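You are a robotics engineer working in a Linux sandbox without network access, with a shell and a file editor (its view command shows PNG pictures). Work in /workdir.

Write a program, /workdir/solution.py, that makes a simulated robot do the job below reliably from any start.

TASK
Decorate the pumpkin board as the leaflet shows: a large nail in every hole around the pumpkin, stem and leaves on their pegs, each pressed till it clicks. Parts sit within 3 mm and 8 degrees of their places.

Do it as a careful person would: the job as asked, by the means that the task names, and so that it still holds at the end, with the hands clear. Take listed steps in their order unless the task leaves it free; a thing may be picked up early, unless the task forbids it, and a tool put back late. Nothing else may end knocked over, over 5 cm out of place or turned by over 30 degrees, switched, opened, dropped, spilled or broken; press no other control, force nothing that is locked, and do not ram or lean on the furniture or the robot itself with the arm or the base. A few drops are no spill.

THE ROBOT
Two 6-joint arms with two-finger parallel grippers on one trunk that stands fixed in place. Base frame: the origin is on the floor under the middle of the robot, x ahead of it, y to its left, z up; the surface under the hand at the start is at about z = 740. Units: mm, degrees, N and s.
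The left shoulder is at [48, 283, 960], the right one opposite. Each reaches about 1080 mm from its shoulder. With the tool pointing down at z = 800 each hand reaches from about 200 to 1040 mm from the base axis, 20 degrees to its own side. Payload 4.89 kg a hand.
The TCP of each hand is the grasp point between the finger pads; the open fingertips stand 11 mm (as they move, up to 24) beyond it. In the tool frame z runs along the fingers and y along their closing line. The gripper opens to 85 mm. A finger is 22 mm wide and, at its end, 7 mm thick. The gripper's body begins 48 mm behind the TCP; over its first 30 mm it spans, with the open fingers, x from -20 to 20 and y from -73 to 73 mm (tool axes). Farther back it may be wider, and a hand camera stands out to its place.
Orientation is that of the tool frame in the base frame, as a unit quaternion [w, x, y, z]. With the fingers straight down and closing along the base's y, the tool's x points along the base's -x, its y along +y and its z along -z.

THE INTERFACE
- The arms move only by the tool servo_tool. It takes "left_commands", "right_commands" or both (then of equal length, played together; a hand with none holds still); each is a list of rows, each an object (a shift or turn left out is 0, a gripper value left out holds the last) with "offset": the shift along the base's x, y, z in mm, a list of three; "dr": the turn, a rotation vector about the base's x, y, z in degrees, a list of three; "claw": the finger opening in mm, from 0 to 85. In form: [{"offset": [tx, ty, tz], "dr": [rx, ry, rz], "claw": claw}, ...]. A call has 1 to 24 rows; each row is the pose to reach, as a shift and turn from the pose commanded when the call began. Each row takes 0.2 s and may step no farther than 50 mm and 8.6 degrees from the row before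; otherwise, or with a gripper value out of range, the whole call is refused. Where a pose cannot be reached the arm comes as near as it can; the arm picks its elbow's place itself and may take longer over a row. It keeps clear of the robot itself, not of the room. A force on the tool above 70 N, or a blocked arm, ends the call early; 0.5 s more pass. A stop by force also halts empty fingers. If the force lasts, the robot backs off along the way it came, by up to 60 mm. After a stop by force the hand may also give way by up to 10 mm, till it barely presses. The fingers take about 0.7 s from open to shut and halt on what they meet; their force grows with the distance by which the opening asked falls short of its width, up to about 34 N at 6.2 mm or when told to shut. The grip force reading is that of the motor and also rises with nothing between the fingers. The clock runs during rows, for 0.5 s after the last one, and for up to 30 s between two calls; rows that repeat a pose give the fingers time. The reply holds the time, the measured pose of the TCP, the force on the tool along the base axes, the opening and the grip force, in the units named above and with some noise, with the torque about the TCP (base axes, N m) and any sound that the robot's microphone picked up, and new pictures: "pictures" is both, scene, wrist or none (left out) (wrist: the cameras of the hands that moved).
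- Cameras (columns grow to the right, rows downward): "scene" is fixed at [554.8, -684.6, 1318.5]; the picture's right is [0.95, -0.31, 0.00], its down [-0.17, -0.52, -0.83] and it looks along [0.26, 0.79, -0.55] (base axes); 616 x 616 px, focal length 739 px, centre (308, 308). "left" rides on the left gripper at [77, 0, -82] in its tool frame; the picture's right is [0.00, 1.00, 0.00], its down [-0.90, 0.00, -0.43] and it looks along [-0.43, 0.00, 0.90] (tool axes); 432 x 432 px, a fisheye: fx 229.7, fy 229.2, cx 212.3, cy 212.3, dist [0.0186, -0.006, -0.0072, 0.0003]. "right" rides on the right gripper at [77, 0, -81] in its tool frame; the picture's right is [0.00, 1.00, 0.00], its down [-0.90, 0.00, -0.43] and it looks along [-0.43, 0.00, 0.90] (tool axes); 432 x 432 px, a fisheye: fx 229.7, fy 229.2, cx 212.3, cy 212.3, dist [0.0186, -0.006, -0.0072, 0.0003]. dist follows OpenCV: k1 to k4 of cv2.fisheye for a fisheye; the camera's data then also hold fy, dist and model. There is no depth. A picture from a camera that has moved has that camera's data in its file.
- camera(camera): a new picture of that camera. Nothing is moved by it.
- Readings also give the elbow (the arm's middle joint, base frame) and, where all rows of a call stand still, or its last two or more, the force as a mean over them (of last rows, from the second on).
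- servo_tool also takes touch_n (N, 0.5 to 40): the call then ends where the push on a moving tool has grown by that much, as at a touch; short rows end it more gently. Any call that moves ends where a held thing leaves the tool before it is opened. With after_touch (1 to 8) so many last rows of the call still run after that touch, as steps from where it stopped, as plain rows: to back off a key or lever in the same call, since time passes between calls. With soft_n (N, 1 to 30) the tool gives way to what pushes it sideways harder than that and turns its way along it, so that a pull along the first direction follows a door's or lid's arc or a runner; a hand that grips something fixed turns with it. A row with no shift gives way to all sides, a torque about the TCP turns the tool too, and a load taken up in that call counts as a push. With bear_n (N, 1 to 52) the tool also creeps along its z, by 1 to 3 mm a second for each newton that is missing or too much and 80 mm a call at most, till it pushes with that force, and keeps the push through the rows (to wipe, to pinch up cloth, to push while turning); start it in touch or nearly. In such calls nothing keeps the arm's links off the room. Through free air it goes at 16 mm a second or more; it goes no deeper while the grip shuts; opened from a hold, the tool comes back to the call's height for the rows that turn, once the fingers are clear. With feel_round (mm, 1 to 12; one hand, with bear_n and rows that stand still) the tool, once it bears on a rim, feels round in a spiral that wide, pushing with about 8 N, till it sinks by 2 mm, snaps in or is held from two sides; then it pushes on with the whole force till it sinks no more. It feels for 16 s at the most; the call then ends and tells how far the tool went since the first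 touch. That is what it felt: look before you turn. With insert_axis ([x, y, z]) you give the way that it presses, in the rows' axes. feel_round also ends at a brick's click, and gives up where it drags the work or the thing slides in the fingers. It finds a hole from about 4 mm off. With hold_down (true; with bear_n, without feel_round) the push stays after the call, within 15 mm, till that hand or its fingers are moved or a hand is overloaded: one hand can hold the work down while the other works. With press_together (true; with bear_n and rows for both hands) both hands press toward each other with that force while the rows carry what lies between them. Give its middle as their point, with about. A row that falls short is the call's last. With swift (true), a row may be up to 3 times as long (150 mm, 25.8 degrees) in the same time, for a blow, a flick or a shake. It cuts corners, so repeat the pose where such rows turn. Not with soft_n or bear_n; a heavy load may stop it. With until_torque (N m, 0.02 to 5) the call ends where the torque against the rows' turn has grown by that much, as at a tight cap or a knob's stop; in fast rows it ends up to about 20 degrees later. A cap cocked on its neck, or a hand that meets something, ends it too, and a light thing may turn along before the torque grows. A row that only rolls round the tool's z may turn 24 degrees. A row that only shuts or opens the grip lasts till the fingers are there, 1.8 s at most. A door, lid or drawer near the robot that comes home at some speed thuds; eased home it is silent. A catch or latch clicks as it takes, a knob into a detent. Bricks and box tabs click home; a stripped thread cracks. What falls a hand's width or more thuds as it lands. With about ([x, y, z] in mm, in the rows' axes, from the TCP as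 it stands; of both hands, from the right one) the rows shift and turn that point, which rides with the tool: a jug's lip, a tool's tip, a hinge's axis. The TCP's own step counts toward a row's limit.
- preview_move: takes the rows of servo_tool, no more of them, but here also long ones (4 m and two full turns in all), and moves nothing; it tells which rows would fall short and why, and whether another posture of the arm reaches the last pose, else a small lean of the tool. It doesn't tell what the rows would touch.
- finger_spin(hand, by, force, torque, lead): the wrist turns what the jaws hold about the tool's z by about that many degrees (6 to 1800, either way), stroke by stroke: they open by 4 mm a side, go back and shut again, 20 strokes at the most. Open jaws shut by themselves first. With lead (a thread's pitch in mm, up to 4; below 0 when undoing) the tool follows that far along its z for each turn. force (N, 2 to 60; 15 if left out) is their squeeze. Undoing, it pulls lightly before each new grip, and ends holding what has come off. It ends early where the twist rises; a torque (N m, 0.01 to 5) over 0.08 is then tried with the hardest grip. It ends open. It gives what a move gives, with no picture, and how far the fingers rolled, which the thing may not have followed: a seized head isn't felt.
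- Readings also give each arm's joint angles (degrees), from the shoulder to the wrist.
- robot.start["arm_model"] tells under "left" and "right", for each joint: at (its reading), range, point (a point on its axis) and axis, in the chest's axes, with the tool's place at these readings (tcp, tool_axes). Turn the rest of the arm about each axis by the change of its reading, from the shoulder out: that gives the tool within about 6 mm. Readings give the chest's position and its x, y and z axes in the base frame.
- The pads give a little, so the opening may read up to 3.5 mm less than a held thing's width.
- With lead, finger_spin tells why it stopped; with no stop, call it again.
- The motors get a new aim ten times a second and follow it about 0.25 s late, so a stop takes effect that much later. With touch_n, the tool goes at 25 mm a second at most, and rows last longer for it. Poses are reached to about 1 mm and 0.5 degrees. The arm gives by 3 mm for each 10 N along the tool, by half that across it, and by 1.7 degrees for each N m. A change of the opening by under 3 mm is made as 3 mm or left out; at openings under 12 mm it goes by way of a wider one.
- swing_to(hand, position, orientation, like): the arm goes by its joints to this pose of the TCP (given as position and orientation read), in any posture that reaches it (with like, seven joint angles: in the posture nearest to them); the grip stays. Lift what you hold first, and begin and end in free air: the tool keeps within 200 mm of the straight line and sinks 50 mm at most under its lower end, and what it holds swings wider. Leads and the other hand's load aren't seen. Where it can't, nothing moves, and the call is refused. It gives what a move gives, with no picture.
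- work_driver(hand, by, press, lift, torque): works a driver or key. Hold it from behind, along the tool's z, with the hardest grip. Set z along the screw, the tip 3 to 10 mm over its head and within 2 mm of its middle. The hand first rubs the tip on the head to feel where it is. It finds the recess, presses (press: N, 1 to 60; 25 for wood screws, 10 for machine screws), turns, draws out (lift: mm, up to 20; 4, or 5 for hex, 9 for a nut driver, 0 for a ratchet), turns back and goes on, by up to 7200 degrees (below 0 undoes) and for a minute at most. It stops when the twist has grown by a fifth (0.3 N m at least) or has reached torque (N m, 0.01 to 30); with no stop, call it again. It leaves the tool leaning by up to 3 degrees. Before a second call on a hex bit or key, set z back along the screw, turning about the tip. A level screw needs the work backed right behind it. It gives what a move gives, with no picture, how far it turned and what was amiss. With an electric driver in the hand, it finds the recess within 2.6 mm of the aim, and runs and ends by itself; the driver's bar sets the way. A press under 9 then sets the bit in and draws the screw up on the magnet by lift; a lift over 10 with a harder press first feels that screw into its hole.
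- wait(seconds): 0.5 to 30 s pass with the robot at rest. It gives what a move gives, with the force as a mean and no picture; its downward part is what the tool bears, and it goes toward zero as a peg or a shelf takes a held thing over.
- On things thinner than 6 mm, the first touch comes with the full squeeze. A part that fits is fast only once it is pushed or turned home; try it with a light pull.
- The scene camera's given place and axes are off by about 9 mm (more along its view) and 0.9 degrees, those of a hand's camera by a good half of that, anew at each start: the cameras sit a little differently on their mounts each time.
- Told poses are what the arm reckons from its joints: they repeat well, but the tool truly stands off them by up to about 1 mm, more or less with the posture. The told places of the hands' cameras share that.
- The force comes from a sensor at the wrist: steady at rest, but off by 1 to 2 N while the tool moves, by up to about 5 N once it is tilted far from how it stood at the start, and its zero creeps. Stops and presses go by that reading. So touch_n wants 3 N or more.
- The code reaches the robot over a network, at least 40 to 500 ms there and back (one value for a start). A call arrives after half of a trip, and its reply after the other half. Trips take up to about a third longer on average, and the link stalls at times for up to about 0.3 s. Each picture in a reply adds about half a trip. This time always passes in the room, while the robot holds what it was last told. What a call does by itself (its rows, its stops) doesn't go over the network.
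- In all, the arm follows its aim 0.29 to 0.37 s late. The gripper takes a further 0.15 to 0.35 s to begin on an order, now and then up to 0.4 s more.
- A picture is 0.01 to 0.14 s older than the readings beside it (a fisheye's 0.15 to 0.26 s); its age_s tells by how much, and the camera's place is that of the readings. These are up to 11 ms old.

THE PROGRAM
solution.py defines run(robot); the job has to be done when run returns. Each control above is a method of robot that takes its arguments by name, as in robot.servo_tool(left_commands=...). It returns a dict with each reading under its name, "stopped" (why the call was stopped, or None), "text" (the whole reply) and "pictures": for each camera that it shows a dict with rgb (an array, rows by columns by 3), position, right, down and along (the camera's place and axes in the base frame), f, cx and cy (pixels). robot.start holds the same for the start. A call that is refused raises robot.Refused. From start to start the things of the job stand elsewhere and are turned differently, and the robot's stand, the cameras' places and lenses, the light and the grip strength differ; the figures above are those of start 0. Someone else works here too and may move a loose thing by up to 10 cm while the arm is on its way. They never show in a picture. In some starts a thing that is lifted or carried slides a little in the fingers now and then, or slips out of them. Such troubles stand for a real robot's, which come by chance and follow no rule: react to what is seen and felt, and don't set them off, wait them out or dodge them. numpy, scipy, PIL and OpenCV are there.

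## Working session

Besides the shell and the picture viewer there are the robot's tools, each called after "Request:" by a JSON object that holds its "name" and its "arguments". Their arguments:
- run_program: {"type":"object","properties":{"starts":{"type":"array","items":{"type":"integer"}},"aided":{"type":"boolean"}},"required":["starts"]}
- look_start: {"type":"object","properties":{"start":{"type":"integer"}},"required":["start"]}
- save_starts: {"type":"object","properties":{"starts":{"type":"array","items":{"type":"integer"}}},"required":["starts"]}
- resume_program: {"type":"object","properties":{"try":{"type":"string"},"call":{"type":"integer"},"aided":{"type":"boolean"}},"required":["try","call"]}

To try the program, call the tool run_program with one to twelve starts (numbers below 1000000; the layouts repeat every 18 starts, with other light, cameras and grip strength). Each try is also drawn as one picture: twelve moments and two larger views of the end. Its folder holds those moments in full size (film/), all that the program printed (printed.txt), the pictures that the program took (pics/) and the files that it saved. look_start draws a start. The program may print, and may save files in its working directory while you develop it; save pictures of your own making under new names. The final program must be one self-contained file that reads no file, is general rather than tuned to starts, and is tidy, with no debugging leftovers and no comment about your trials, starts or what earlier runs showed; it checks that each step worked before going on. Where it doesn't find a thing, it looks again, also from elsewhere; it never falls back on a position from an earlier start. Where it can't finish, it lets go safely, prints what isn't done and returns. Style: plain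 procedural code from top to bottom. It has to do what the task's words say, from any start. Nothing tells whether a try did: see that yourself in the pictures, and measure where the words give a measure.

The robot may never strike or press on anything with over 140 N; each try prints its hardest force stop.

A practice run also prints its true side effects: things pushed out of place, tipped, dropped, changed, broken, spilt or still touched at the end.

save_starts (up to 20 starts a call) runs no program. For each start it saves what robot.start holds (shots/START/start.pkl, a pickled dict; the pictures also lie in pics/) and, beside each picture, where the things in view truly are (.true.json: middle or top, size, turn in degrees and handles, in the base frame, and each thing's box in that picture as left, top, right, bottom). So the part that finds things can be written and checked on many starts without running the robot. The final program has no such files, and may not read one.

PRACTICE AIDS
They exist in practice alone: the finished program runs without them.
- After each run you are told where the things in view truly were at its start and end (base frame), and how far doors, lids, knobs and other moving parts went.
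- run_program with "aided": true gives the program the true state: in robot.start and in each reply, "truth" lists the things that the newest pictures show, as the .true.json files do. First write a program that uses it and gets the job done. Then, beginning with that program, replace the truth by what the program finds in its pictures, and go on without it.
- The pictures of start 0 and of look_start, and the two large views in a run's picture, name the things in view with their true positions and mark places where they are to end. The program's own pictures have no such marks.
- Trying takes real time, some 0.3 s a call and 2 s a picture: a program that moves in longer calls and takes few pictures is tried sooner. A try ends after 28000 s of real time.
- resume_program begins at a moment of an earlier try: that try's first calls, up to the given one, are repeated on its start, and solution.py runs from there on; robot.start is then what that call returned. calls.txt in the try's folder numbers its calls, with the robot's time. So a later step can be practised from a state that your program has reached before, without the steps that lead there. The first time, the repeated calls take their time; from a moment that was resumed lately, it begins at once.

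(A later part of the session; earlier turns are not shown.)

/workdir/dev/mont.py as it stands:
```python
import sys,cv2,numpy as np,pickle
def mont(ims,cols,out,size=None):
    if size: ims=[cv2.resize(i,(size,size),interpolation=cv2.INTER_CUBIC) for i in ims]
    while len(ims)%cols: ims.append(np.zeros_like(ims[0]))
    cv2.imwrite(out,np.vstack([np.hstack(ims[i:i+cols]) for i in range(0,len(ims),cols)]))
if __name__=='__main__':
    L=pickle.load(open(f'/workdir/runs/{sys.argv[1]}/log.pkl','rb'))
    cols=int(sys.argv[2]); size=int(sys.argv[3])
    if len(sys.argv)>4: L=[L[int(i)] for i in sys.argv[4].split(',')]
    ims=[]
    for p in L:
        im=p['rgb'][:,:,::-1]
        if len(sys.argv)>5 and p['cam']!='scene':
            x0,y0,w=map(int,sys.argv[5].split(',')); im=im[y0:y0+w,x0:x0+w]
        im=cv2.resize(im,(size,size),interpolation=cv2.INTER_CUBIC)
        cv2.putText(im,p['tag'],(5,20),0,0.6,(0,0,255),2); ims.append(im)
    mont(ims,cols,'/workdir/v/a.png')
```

Request:
{"name": "run_program", "arguments": {"starts": [157,177,144,147,150,153], "aided": false}}

```text
start 157: the program ran to its end; ended at 1800 s after 874 calls; force stops 0; side effects: none; picture: runs/042_start157/film.png
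truly, at the start (base frame, mm): drilled pumpkin board middle [810.0, 25.0, 753.0], turned -90.0 degrees; large nail middle [773.0, 369.0, 743.0], turned 81.0 degrees; large nail middle [611.0, 122.0, 743.0], turned 120.0 degrees; large nail middle [625.0, -4.0, 743.0], turned -6.0 degrees; large nail middle [781.0, 295.0, 743.0], turned 104.0 degrees; large nail middle [632.0, 257.0, 743.0], turned 65.0 degrees; large nail middle [719.0, 178.0, 743.0], turned 43.0 degrees; large nail middle [676.0, 300.0, 743.0], turned 88.0 degrees; large nail middle [669.0, -20.0, 743.0], turned 139.0 degrees; large nail middle [982.0, -265.0, 743.0], turned 58.0 degrees; large nail middle [592.0, -194.0, 743.0], turned 139.0 degrees; large nail middle [663.0, -58.0, 743.0], turned 106.0 degrees; large nail middle [619.0, 157.0, 743.0], turned 53.0 degrees; large nail middle [704.0, -121.0, 743.0], turned 122.0 degrees; large nail middle [586.0, 26.0, 743.0], turned 143.0 degrees; large nail middle [625.0, -141.0, 743.0], turned -157.0 degrees
truly, at the end (base frame, mm): drilled pumpkin board middle [810.0, 25.0, 753.0], turned -90.0 degrees; large nail middle [855.0, 84.0, 766.0], turned -137.0 degrees; large nail middle [864.0, 52.0, 766.0], turned -167.0 degrees; large nail middle [736.0, -52.0, 766.0], turned 133.0 degrees; large nail middle [766.0, -68.0, 766.0], turned -138.0 degrees; large nail middle [717.0, 76.0, 766.0], turned 143.0 degrees; large nail middle [735.0, 104.0, 766.0], turned 153.0 degrees; large nail middle [831.0, -60.0, 766.0], turned -145.0 degrees; large nail middle [765.0, 121.0, 766.0], turned 124.0 degrees; large nail middle [863.0, -3.0, 766.0], turned 174.0 degrees; large nail middle [830.0, 107.0, 766.0], turned -4.0 degrees; large nail middle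 [799.0, 122.0, 766.0], turned -73.0 degrees; large nail middle [854.0, -35.0, 766.0], turned -145.0 degrees; large nail middle [715.0, 10.0, 766.0], turned 144.0 degrees; large nail middle [799.0, -72.0, 766.0], turned -176.0 degrees; large nail middle [721.0, -22.0, 766.0], turned 175.0 degrees
nail 14: it slipped out of the right hand
Done: every part and nail has clicked home.

start 177: the program ran to its end; ended at 1815 s after 916 calls; force stops 0; side effects: none; picture: runs/042_start177/film.png
truly, at the start (base frame, mm): drilled pumpkin board middle [796.0, 13.0, 753.0], turned -89.0 degrees; large nail middle [869.0, 178.0, 743.0], turned -24.0 degrees; large nail middle [779.0, 354.0, 743.0], turned -180.0 degrees; large nail middle [593.0, 38.0, 743.0], turned -131.0 degrees; large nail middle [772.0, 205.0, 766.0], turned 50.0 degrees; large nail middle [534.0, 252.0, 743.0], turned 26.0 degrees; large nail middle [612.0, -100.0, 743.0], turned -140.0 degrees; large nail middle [718.0, 338.0, 743.0], turned 145.0 degrees; large nail middle [521.0, 193.0, 743.0], turned 137.0 degrees; large nail middle [606.0, 142.0, 743.0], turned -169.0 degrees; large nail middle [724.0, -259.0, 743.0], turned 159.0 degrees; large nail middle [943.0, -179.0, 743.0], turned -67.0 degrees; large nail middle [961.0, -243.0, 743.0], turned -23.0 degrees; large nail middle [596.0, -51.0, 743.0], turned -95.0 degrees; large nail middle [967.0, 20.0, 743.0], turned 53.0 degrees; large nail middle [569.0, -146.0, 743.0], turned 162.0 degrees
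truly, at the end (base frame, mm): drilled pumpkin board middle [795.0, 13.0, 753.0], turned -89.0 degrees; large nail middle [840.0, -45.0, 766.0], turned 164.0 degrees; large nail middle [839.0, 74.0, 766.0], turned -134.0 degrees; large nail middle [786.0, -84.0, 766.0], turned 134.0 degrees; large nail middle [817.0, -71.0, 766.0], turned -4.0 degrees; large nail middle [849.0, 41.0, 766.0], turned -134.0 degrees; large nail middle [723.0, -64.0, 766.0], turned 136.0 degrees; large nail middle [813.0, 96.0, 766.0], turned 84.0 degrees; large nail middle [782.0, 110.0, 766.0], turned 73.0 degrees; large nail middle [707.0, -35.0, 766.0], turned 135.0 degrees; large nail middle [719.0, 91.0, 766.0], turned 126.0 degrees; large nail middle [700.0, 31.0, 766.0], turned -15.0 degrees; large nail middle [749.0, 108.0, 766.0], turned 45.0 degrees; large nail middle [753.0, -80.0, 766.0], turned 163.0 degrees; large nail middle [849.0, -13.0, 766.0], turned 175.0 degrees; large nail middle [702.0, 62.0, 766.0], turned 177.0 degrees
nail 9: it slipped out of the right hand
nail 12: it slipped out of the right hand
Done: every part and nail has clicked home.

start 144: the program ran to its end; ended at 1723 s after 865 calls; force stops 0; side effects: none; picture: runs/042_start144/film.png
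truly, at the start (base frame, mm): drilled pumpkin board middle [807.0, 22.0, 753.0], turned -91.0 degrees; large nail middle [819.0, 365.0, 743.0], turned 64.0 degrees; large nail middle [651.0, 198.0, 743.0], turned 64.0 degrees; large nail middle [937.0, 288.0, 743.0], turned 3.0 degrees; large nail middle [727.0, 307.0, 743.0], turned -172.0 degrees; large nail middle [632.0, 242.0, 743.0], turned 82.0 degrees; large nail middle [619.0, 60.0, 743.0], turned 7.0 degrees; large nail middle [961.0, 108.0, 743.0], turned -99.0 degrees; large nail middle [903.0, -192.0, 743.0], turned 121.0 degrees; large nail middle [896.0, -147.0, 743.0], turned -105.0 degrees; large nail middle [697.0, -249.0, 743.0], turned 64.0 degrees; large nail middle [888.0, -239.0, 743.0], turned 19.0 degrees; large nail middle [570.0, -75.0, 743.0], turned 135.0 degrees; large nail middle [656.0, 38.0, 743.0], turned -25.0 degrees; large nail middle [578.0, 11.0, 743.0], turned -18.0 degrees; large nail middle [566.0, -26.0, 743.0], turned 172.0 degrees
truly, at the end (base frame, mm): drilled pumpkin board middle [806.0, 22.0, 753.0], turned -91.0 degrees; large nail middle [852.0, 81.0, 766.0], turned -134.0 degrees; large nail middle [732.0, -54.0, 766.0], turned 165.0 degrees; large nail middle [795.0, -75.0, 766.0], turned 165.0 degrees; large nail middle [796.0, 119.0, 766.0], turned 104.0 degrees; large nail middle [827.0, 104.0, 766.0], turned -125.0 degrees; large nail middle [733.0, 102.0, 766.0], turned 166.0 degrees; large nail middle [850.0, -38.0, 766.0], turned -164.0 degrees; large nail middle [861.0, 48.0, 766.0], turned 175.0 degrees; large nail middle [717.0, -24.0, 766.0], turned 175.0 degrees; large nail middle [826.0, -63.0, 766.0], turned -175.0 degrees; large nail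 middle [762.0, 118.0, 766.0], turned 125.0 degrees; large nail middle [714.0, 74.0, 766.0], turned 145.0 degrees; large nail middle [712.0, 42.0, 766.0], turned -154.0 degrees; large nail middle [859.0, -6.0, 766.0], turned 175.0 degrees; large nail middle [761.0, -70.0, 766.0], turned 165.0 degrees
stem: it slipped out of the right hand
nail 2: it slipped out of the left hand
Done: every part and nail has clicked home.

start 147: the program ran to its end; ended at 2073 s after 1006 calls; force stops 0; side effects: none; picture: runs/042_start147/film.png
truly, at the start (base frame, mm): drilled pumpkin board middle [685.0, 28.0, 753.0], turned -179.0 degrees; large nail middle [747.0, 189.0, 743.0], turned 108.0 degrees; large nail middle [893.0, 57.0, 743.0], turned -9.0 degrees; large nail middle [695.0, 308.0, 743.0], turned 101.0 degrees; large nail middle [778.0, 337.0, 743.0], turned 149.0 degrees; large nail middle [862.0, -20.0, 743.0], turned -162.0 degrees; large nail middle [953.0, 330.0, 743.0], turned -37.0 degrees; large nail middle [697.0, 190.0, 743.0], turned 107.0 degrees; large nail middle [938.0, 228.0, 743.0], turned 5.0 degrees; large nail middle [873.0, -226.0, 743.0], turned -12.0 degrees; large nail middle [945.0, -142.0, 743.0], turned 69.0 degrees; large nail middle [913.0, -85.0, 743.0], turned -52.0 degrees; large nail middle [572.0, -143.0, 743.0], turned -5.0 degrees; large nail middle [892.0, -152.0, 743.0], turned 50.0 degrees; large nail middle [914.0, 1.0, 743.0], turned -92.0 degrees; large nail middle [710.0, -126.0, 743.0], turned -47.0 degrees
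truly, at the end (base frame, mm): drilled pumpkin board middle [685.0, 28.0, 753.0], turned -179.0 degrees; large nail middle [626.0, -17.0, 766.0], turned 135.0 degrees; large nail middle [591.0, 71.0, 766.0], turned 144.0 degrees; large nail middle [763.0, 104.0, 766.0], turned -125.0 degrees; large nail middle [767.0, 9.0, 766.0], turned 145.0 degrees; large nail middle [601.0, 6.0, 766.0], turned 133.0 degrees; large nail middle [712.0, -26.0, 766.0], turned -167.0 degrees; large nail middle [702.0, 123.0, 766.0], turned 15.0 degrees; large nail middle [745.0, -16.0, 766.0], turned 145.0 degrees; large nail middle [782.0, 40.0, 766.0], turned -154.0 degrees; large nail middle [780.0, 74.0, 766.0], turned -166.0 degrees; large nail middle [669.0, 123.0, 766.0], turned -55.0 degrees; large nail middle [587.0, 37.0, 766.0], turned 176.0 degrees; large nail middle [734.0, 121.0, 766.0], turned -175.0 degrees; large nail middle [607.0, 101.0, 766.0], turned -166.0 degrees; large nail middle [658.0, -26.0, 766.0], turned 135.0 degrees
nail 2: it slipped out of the left hand
nail 10: it slipped out of the right hand
nail 10: it slipped out of the right hand
Done: every part and nail has clicked home.

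start 150: the program ran to its end; ended at 2052 s after 892 calls; force stops 0; side effects: none; picture: runs/042_start150/film.png
truly, at the start (base frame, mm): drilled pumpkin board middle [810.0, 75.0, 753.0], turned -90.0 degrees; large nail middle [706.0, 414.0, 743.0], turned 163.0 degrees; large nail middle [907.0, 313.0, 743.0], turned 107.0 degrees; large nail middle [829.0, 346.0, 743.0], turned 104.0 degrees; large nail middle [642.0, 182.0, 743.0], turned 27.0 degrees; large nail middle [661.0, 357.0, 743.0], turned 34.0 degrees; large nail middle [578.0, 30.0, 743.0], turned -126.0 degrees; large nail middle [903.0, -105.0, 743.0], turned -6.0 degrees; large nail middle [790.0, -212.0, 743.0], turned -49.0 degrees; large nail middle [616.0, 116.0, 743.0], turned 115.0 degrees; large nail middle [592.0, -75.0, 743.0], turned 70.0 degrees; large nail middle [647.0, -131.0, 743.0], turned 52.0 degrees; large nail middle [641.0, 23.0, 743.0], turned 93.0 degrees; large nail middle [632.0, -37.0, 743.0], turned -127.0 degrees; large nail middle [771.0, -79.0, 743.0], turned -56.0 degrees; curly stem middle [981.0, -225.0, 746.0], turned 154.0 degrees
truly, at the end (base frame, mm): drilled pumpkin board middle [810.0, 75.0, 753.0], turned -90.0 degrees; large nail middle [865.0, 102.0, 766.0], turned 165.0 degrees; large nail middle [855.0, 134.0, 766.0], turned 166.0 degrees; large nail middle [716.0, 94.0, 766.0], turned 145.0 degrees; large nail middle [765.0, 170.0, 766.0], turned 95.0 degrees; large nail middle [766.0, -18.0, 766.0], turned 174.0 degrees; large nail middle [830.0, 157.0, 766.0], turned -84.0 degrees; large nail middle [715.0, 60.0, 766.0], turned 146.0 degrees; large nail middle [854.0, 15.0, 766.0], turned 164.0 degrees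; large nail middle [736.0, -2.0, 766.0], turned -176.0 degrees; large nail middle [799.0, 172.0, 766.0], turned -75.0 degrees; large nail middle [800.0, -22.0, 766.0], turned 175.0 degrees; large nail middle [736.0, 154.0, 766.0], turned 165.0 degrees; large nail middle [718.0, 126.0, 766.0], turned 174.0 degrees; large nail middle [831.0, -10.0, 766.0], turned 175.0 degrees; large nail middle [721.0, 28.0, 766.0], turned -155.0 degrees
nail 15: it slipped out of the left hand
nail 15: it slipped out of the left hand
Done: every part and nail has clicked home.

start 153: the program ran to its end; ended at 1849 s after 796 calls; force stops 0; side effects: none; picture: runs/042_start153/film.png
truly, at the start (base frame, mm): drilled pumpkin board middle [810.0, 25.0, 753.0], turned -90.0 degrees; large nail middle [610.0, -99.0, 743.0], turned -8.0 degrees; large nail middle [918.0, 261.0, 743.0], turned 117.0 degrees; large nail middle [535.0, 77.0, 743.0], turned 24.0 degrees; large nail middle [867.0, 314.0, 743.0], turned -171.0 degrees; large nail middle [581.0, 213.0, 743.0], turned 170.0 degrees; large nail middle [622.0, 75.0, 743.0], turned 116.0 degrees; large nail middle [885.0, 218.0, 743.0], turned -100.0 degrees; large nail middle [938.0, 190.0, 743.0], turned -90.0 degrees; large nail middle [643.0, -150.0, 743.0], turned 143.0 degrees; large nail middle [814.0, -282.0, 743.0], turned 100.0 degrees; large nail middle [741.0, -265.0, 743.0], turned 139.0 degrees; large nail middle [605.0, 23.0, 743.0], turned 162.0 degrees; large nail middle [824.0, -132.0, 743.0], turned -84.0 degrees; large nail middle [707.0, -126.0, 743.0], turned 109.0 degrees; large nail middle [921.0, -135.0, 743.0], turned 88.0 degrees
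truly, at the end (base frame, mm): drilled pumpkin board middle [810.0, 25.0, 753.0], turned -90.0 degrees; large nail middle [715.0, 10.0, 766.0], turned 175.0 degrees; large nail middle [735.0, 104.0, 766.0], turned 135.0 degrees; large nail middle [765.0, 121.0, 766.0], turned 125.0 degrees; large nail middle [799.0, 122.0, 766.0], turned 75.0 degrees; large nail middle [829.0, 107.0, 766.0], turned 144.0 degrees; large nail middle [831.0, -59.0, 766.0], turned 144.0 degrees; large nail middle [736.0, -51.0, 766.0], turned 136.0 degrees; large nail middle [721.0, -22.0, 766.0], turned 175.0 degrees; large nail middle [715.0, 44.0, 766.0], turned -164.0 degrees; large nail middle [864.0, 52.0, 766.0], turned -175.0 degrees; large nail middle [855.0, 85.0, 766.0], turned -135.0 degrees; large nail middle [766.0, -68.0, 766.0], turned -145.0 degrees; large nail middle [863.0, -2.0, 766.0], turned -174.0 degrees; large nail middle [854.0, -34.0, 766.0], turned -175.0 degrees; large nail middle [800.0, -72.0, 766.0], turned -176.0 degrees
Done: every part and nail has clicked home.
```

```bash
cd /workdir; md5sum solution.py dev/final_042.py runs/042_start157/solution.py; cat > dev/q8.py <<'E'
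import sys,glob,cv2,numpy as np
sys.path.insert(0,'/workdir/dev')
from mont import mont
ims=[];ims2=[]
for n in ['042_start157','042_start177','042_start144','042_start147','042_start150','042_start153','041_start140','041_start143','041_start156']:
    fs=sorted(glob.glob(f'/workdir/runs/{n}/film/*.png')); a=cv2.imread(fs[0]); b=cv2.imread(fs[-1])
    crop=cv2.resize(b[170:510,190:560],(600,551),interpolation=cv2.INTER_CUBIC); cv2.putText(crop,n,(5,25),0,0.8,(0,0,255),2); ims.append(crop)
    m=cv2.resize(cv2.addWeighted(a,0.5,b,0.5,0),(560,560)); cv2.putText(m,n,(5,25),0,0.8,(0,0,255),2); ims2.append(m)
mont(ims,3,'/workdir/v/a.png'); mont(ims2,3,'/workdir/v/b.png')
E
python3 dev/q8.py; grep -nE "open\(|pickle|note\(|truth|start[0-9]" solution.py
```

```text
00cf55cf25e8d998cb76fe184185114c  solution.py
00cf55cf25e8d998cb76fe184185114c  dev/final_042.py
00cf55cf25e8d998cb76fe184185114c  runs/042_start157/solution.py
```

View /workdir/v/a.png

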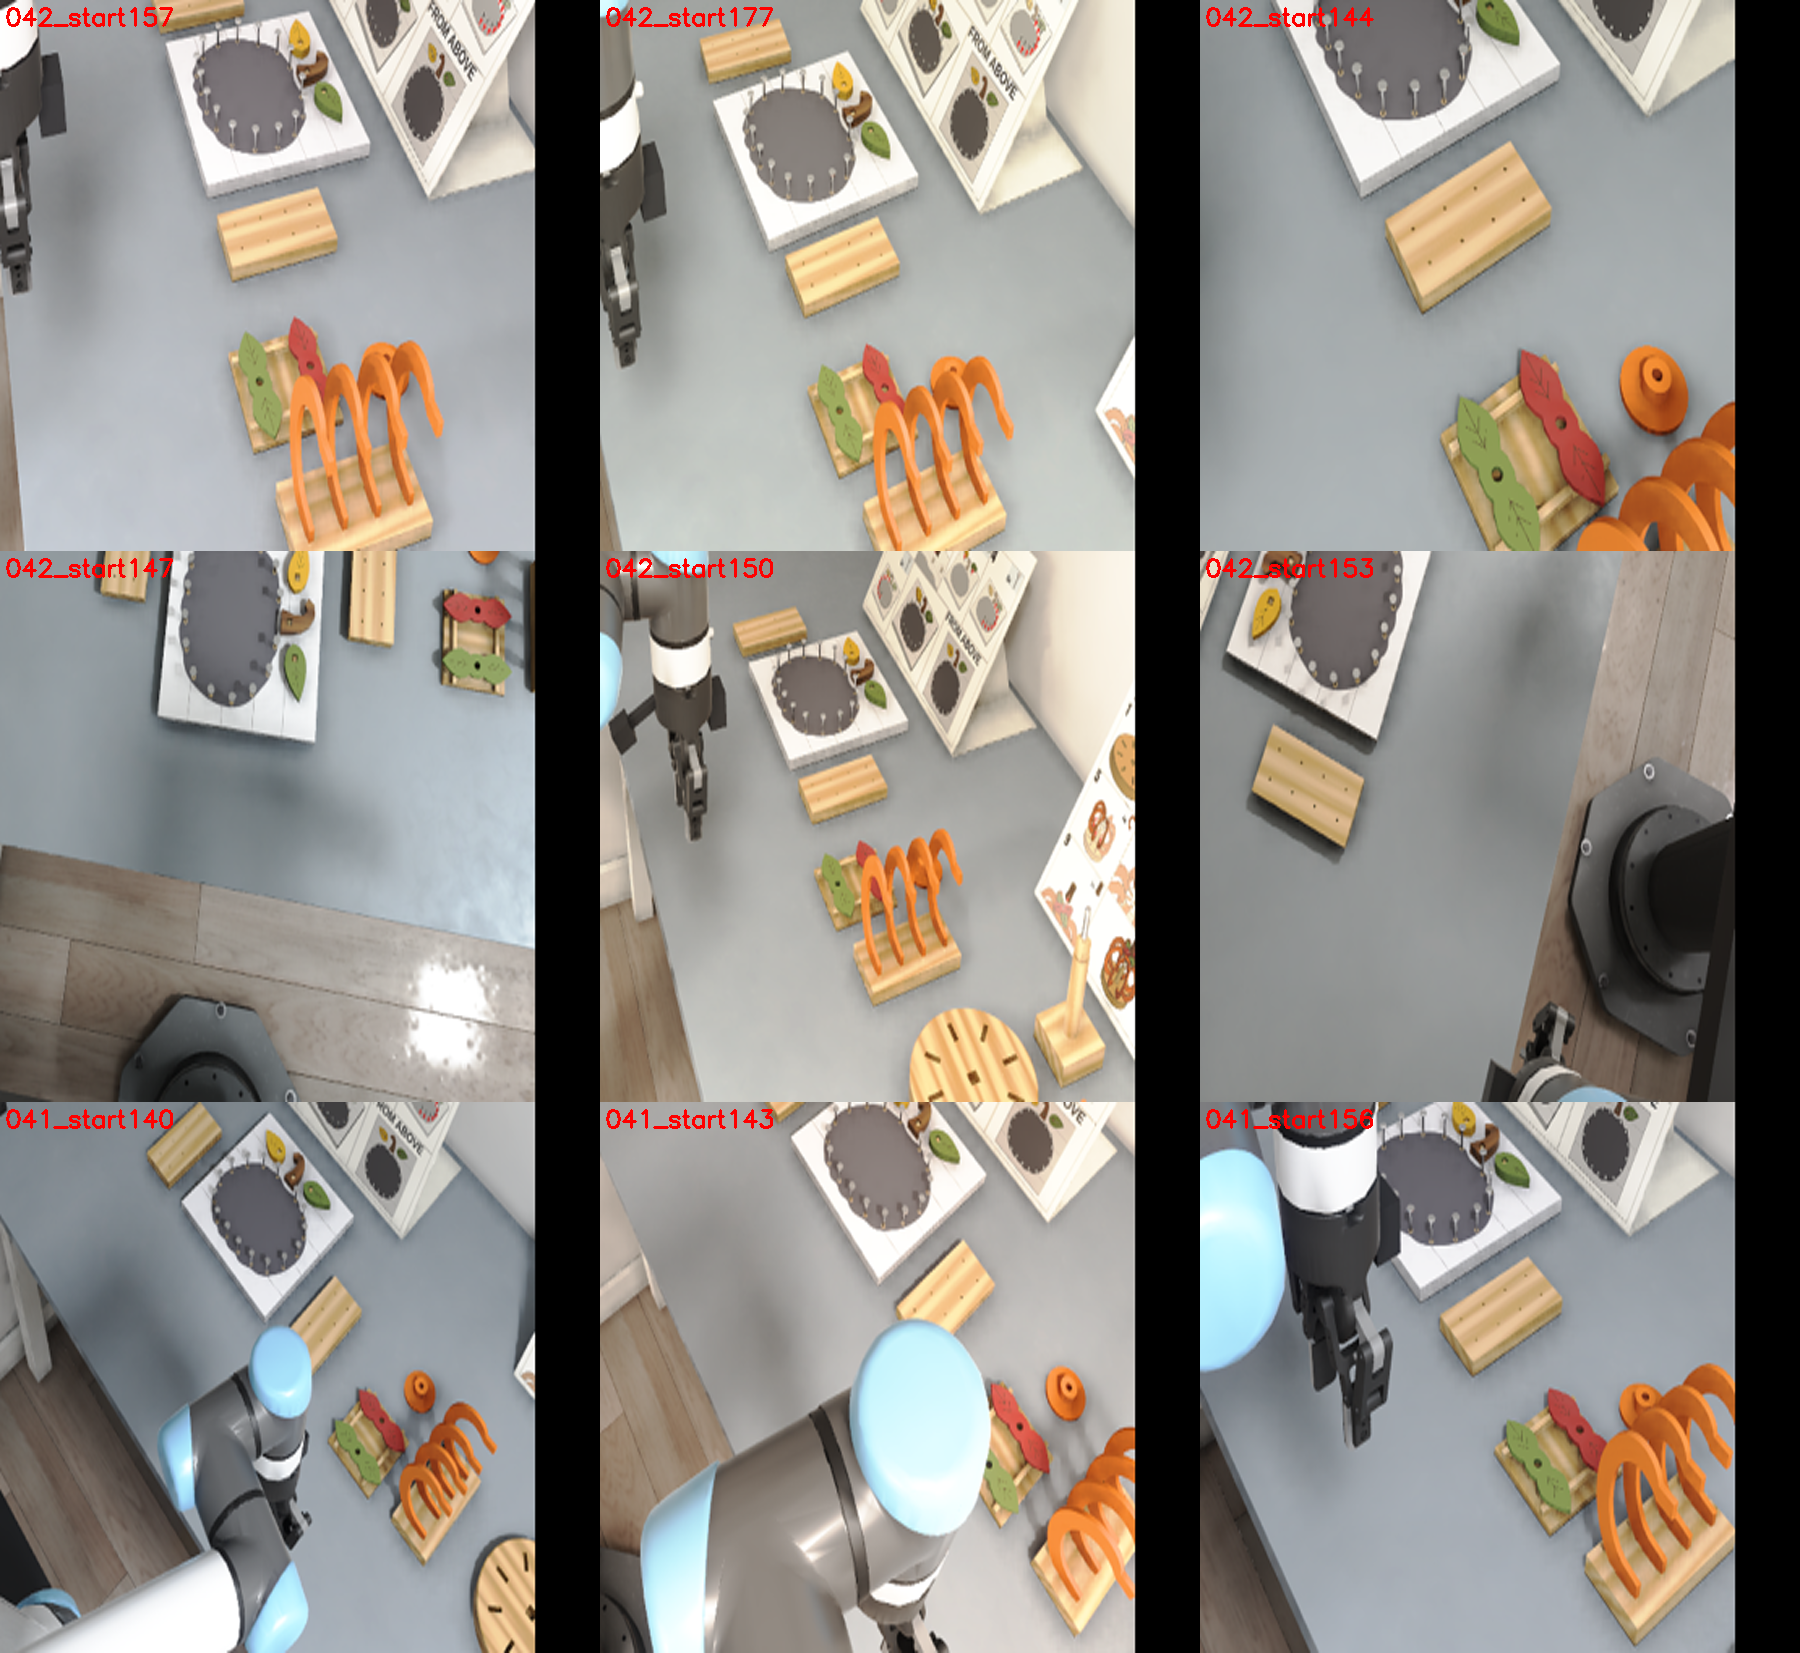

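View /workdir/v/b.png

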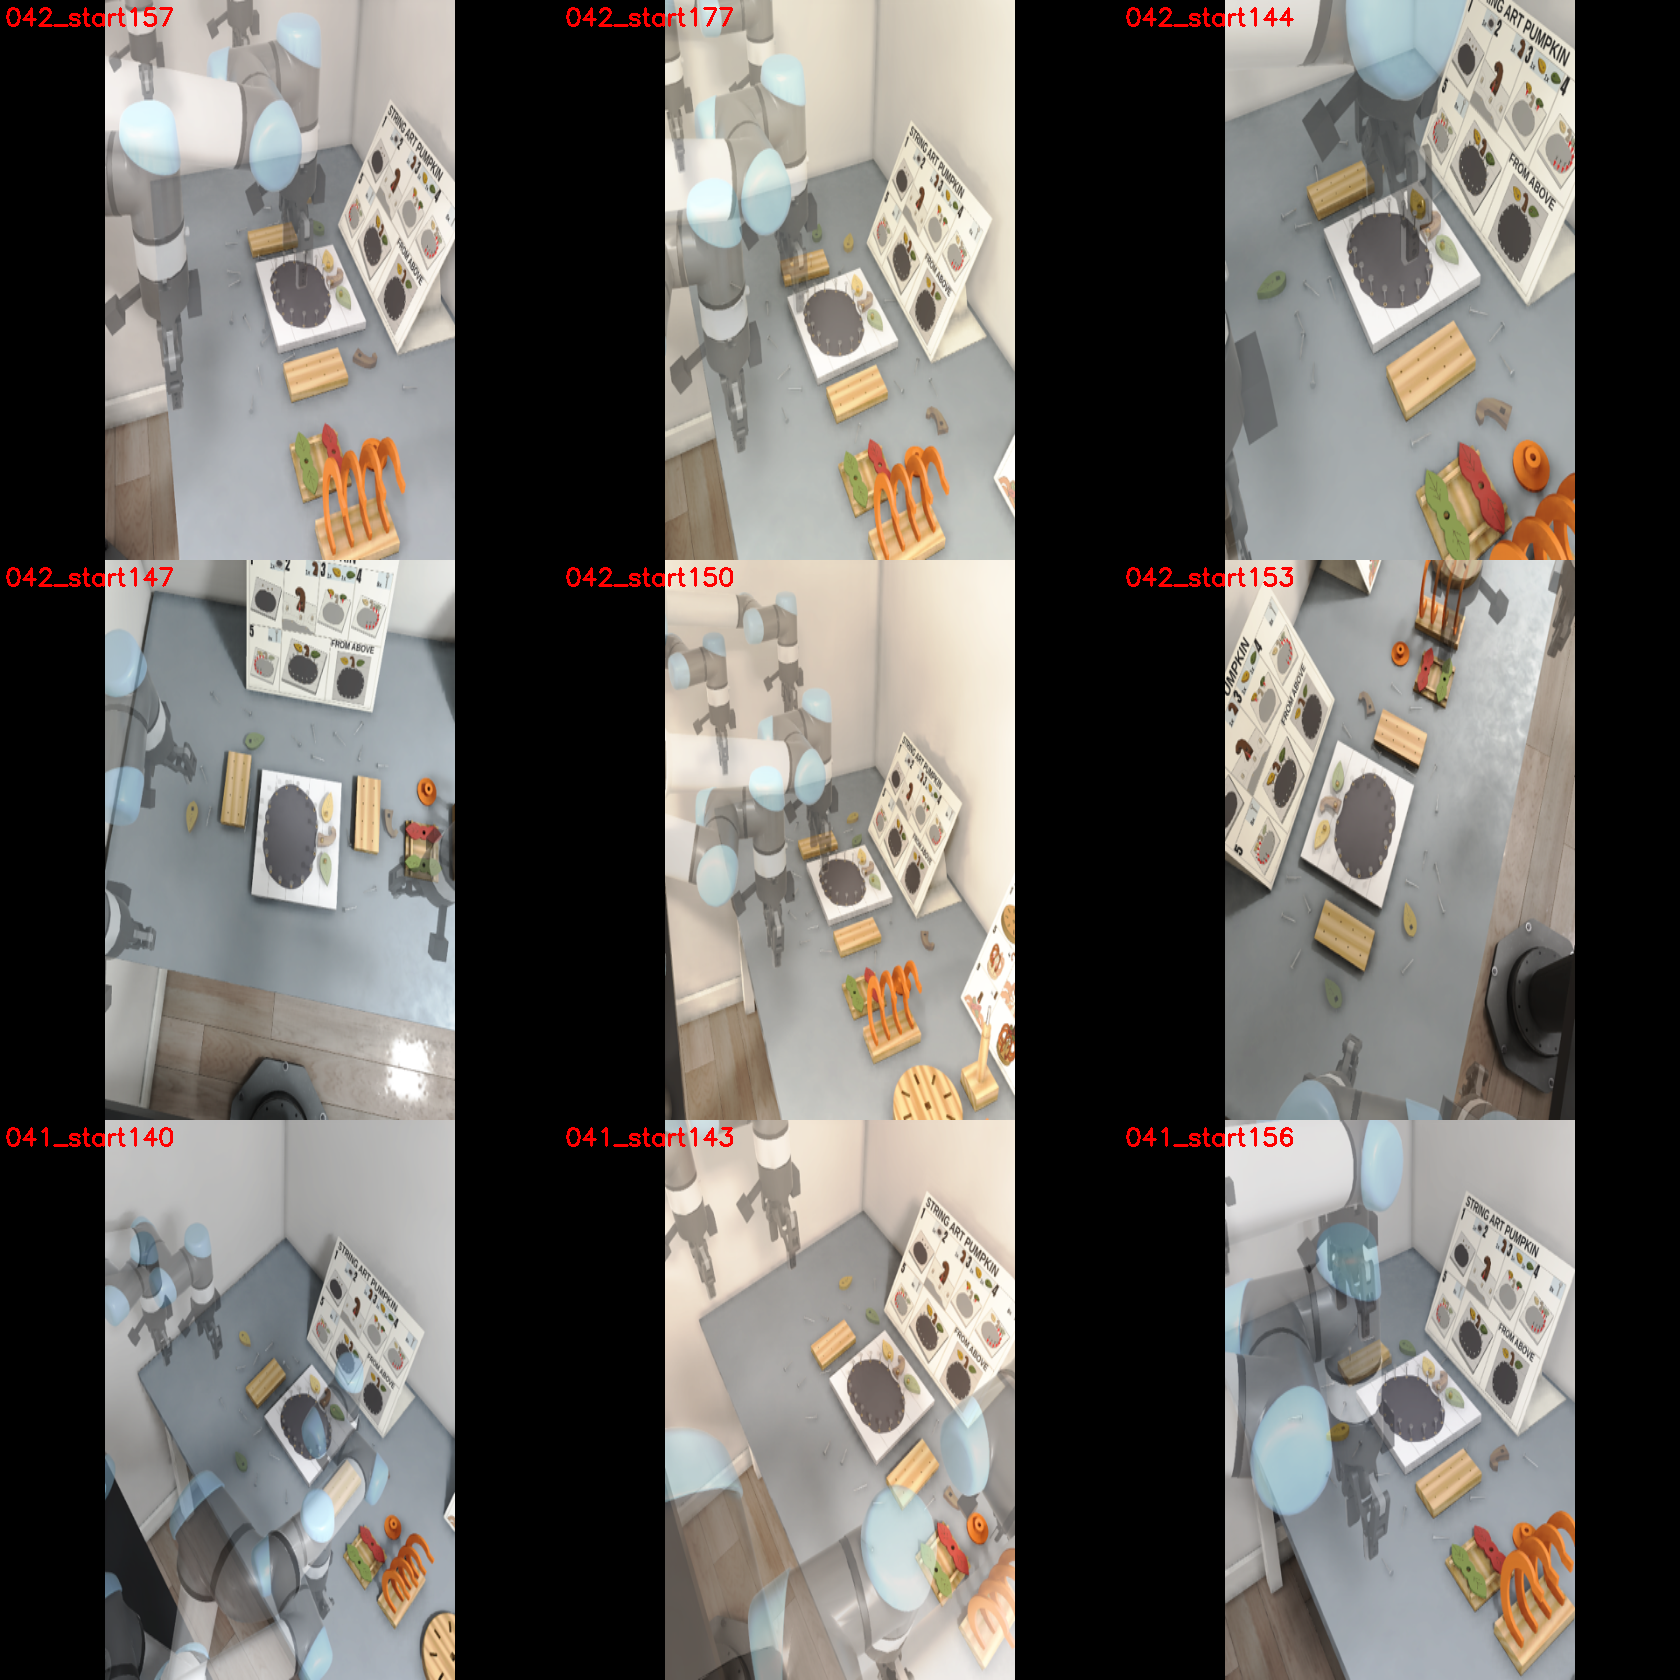

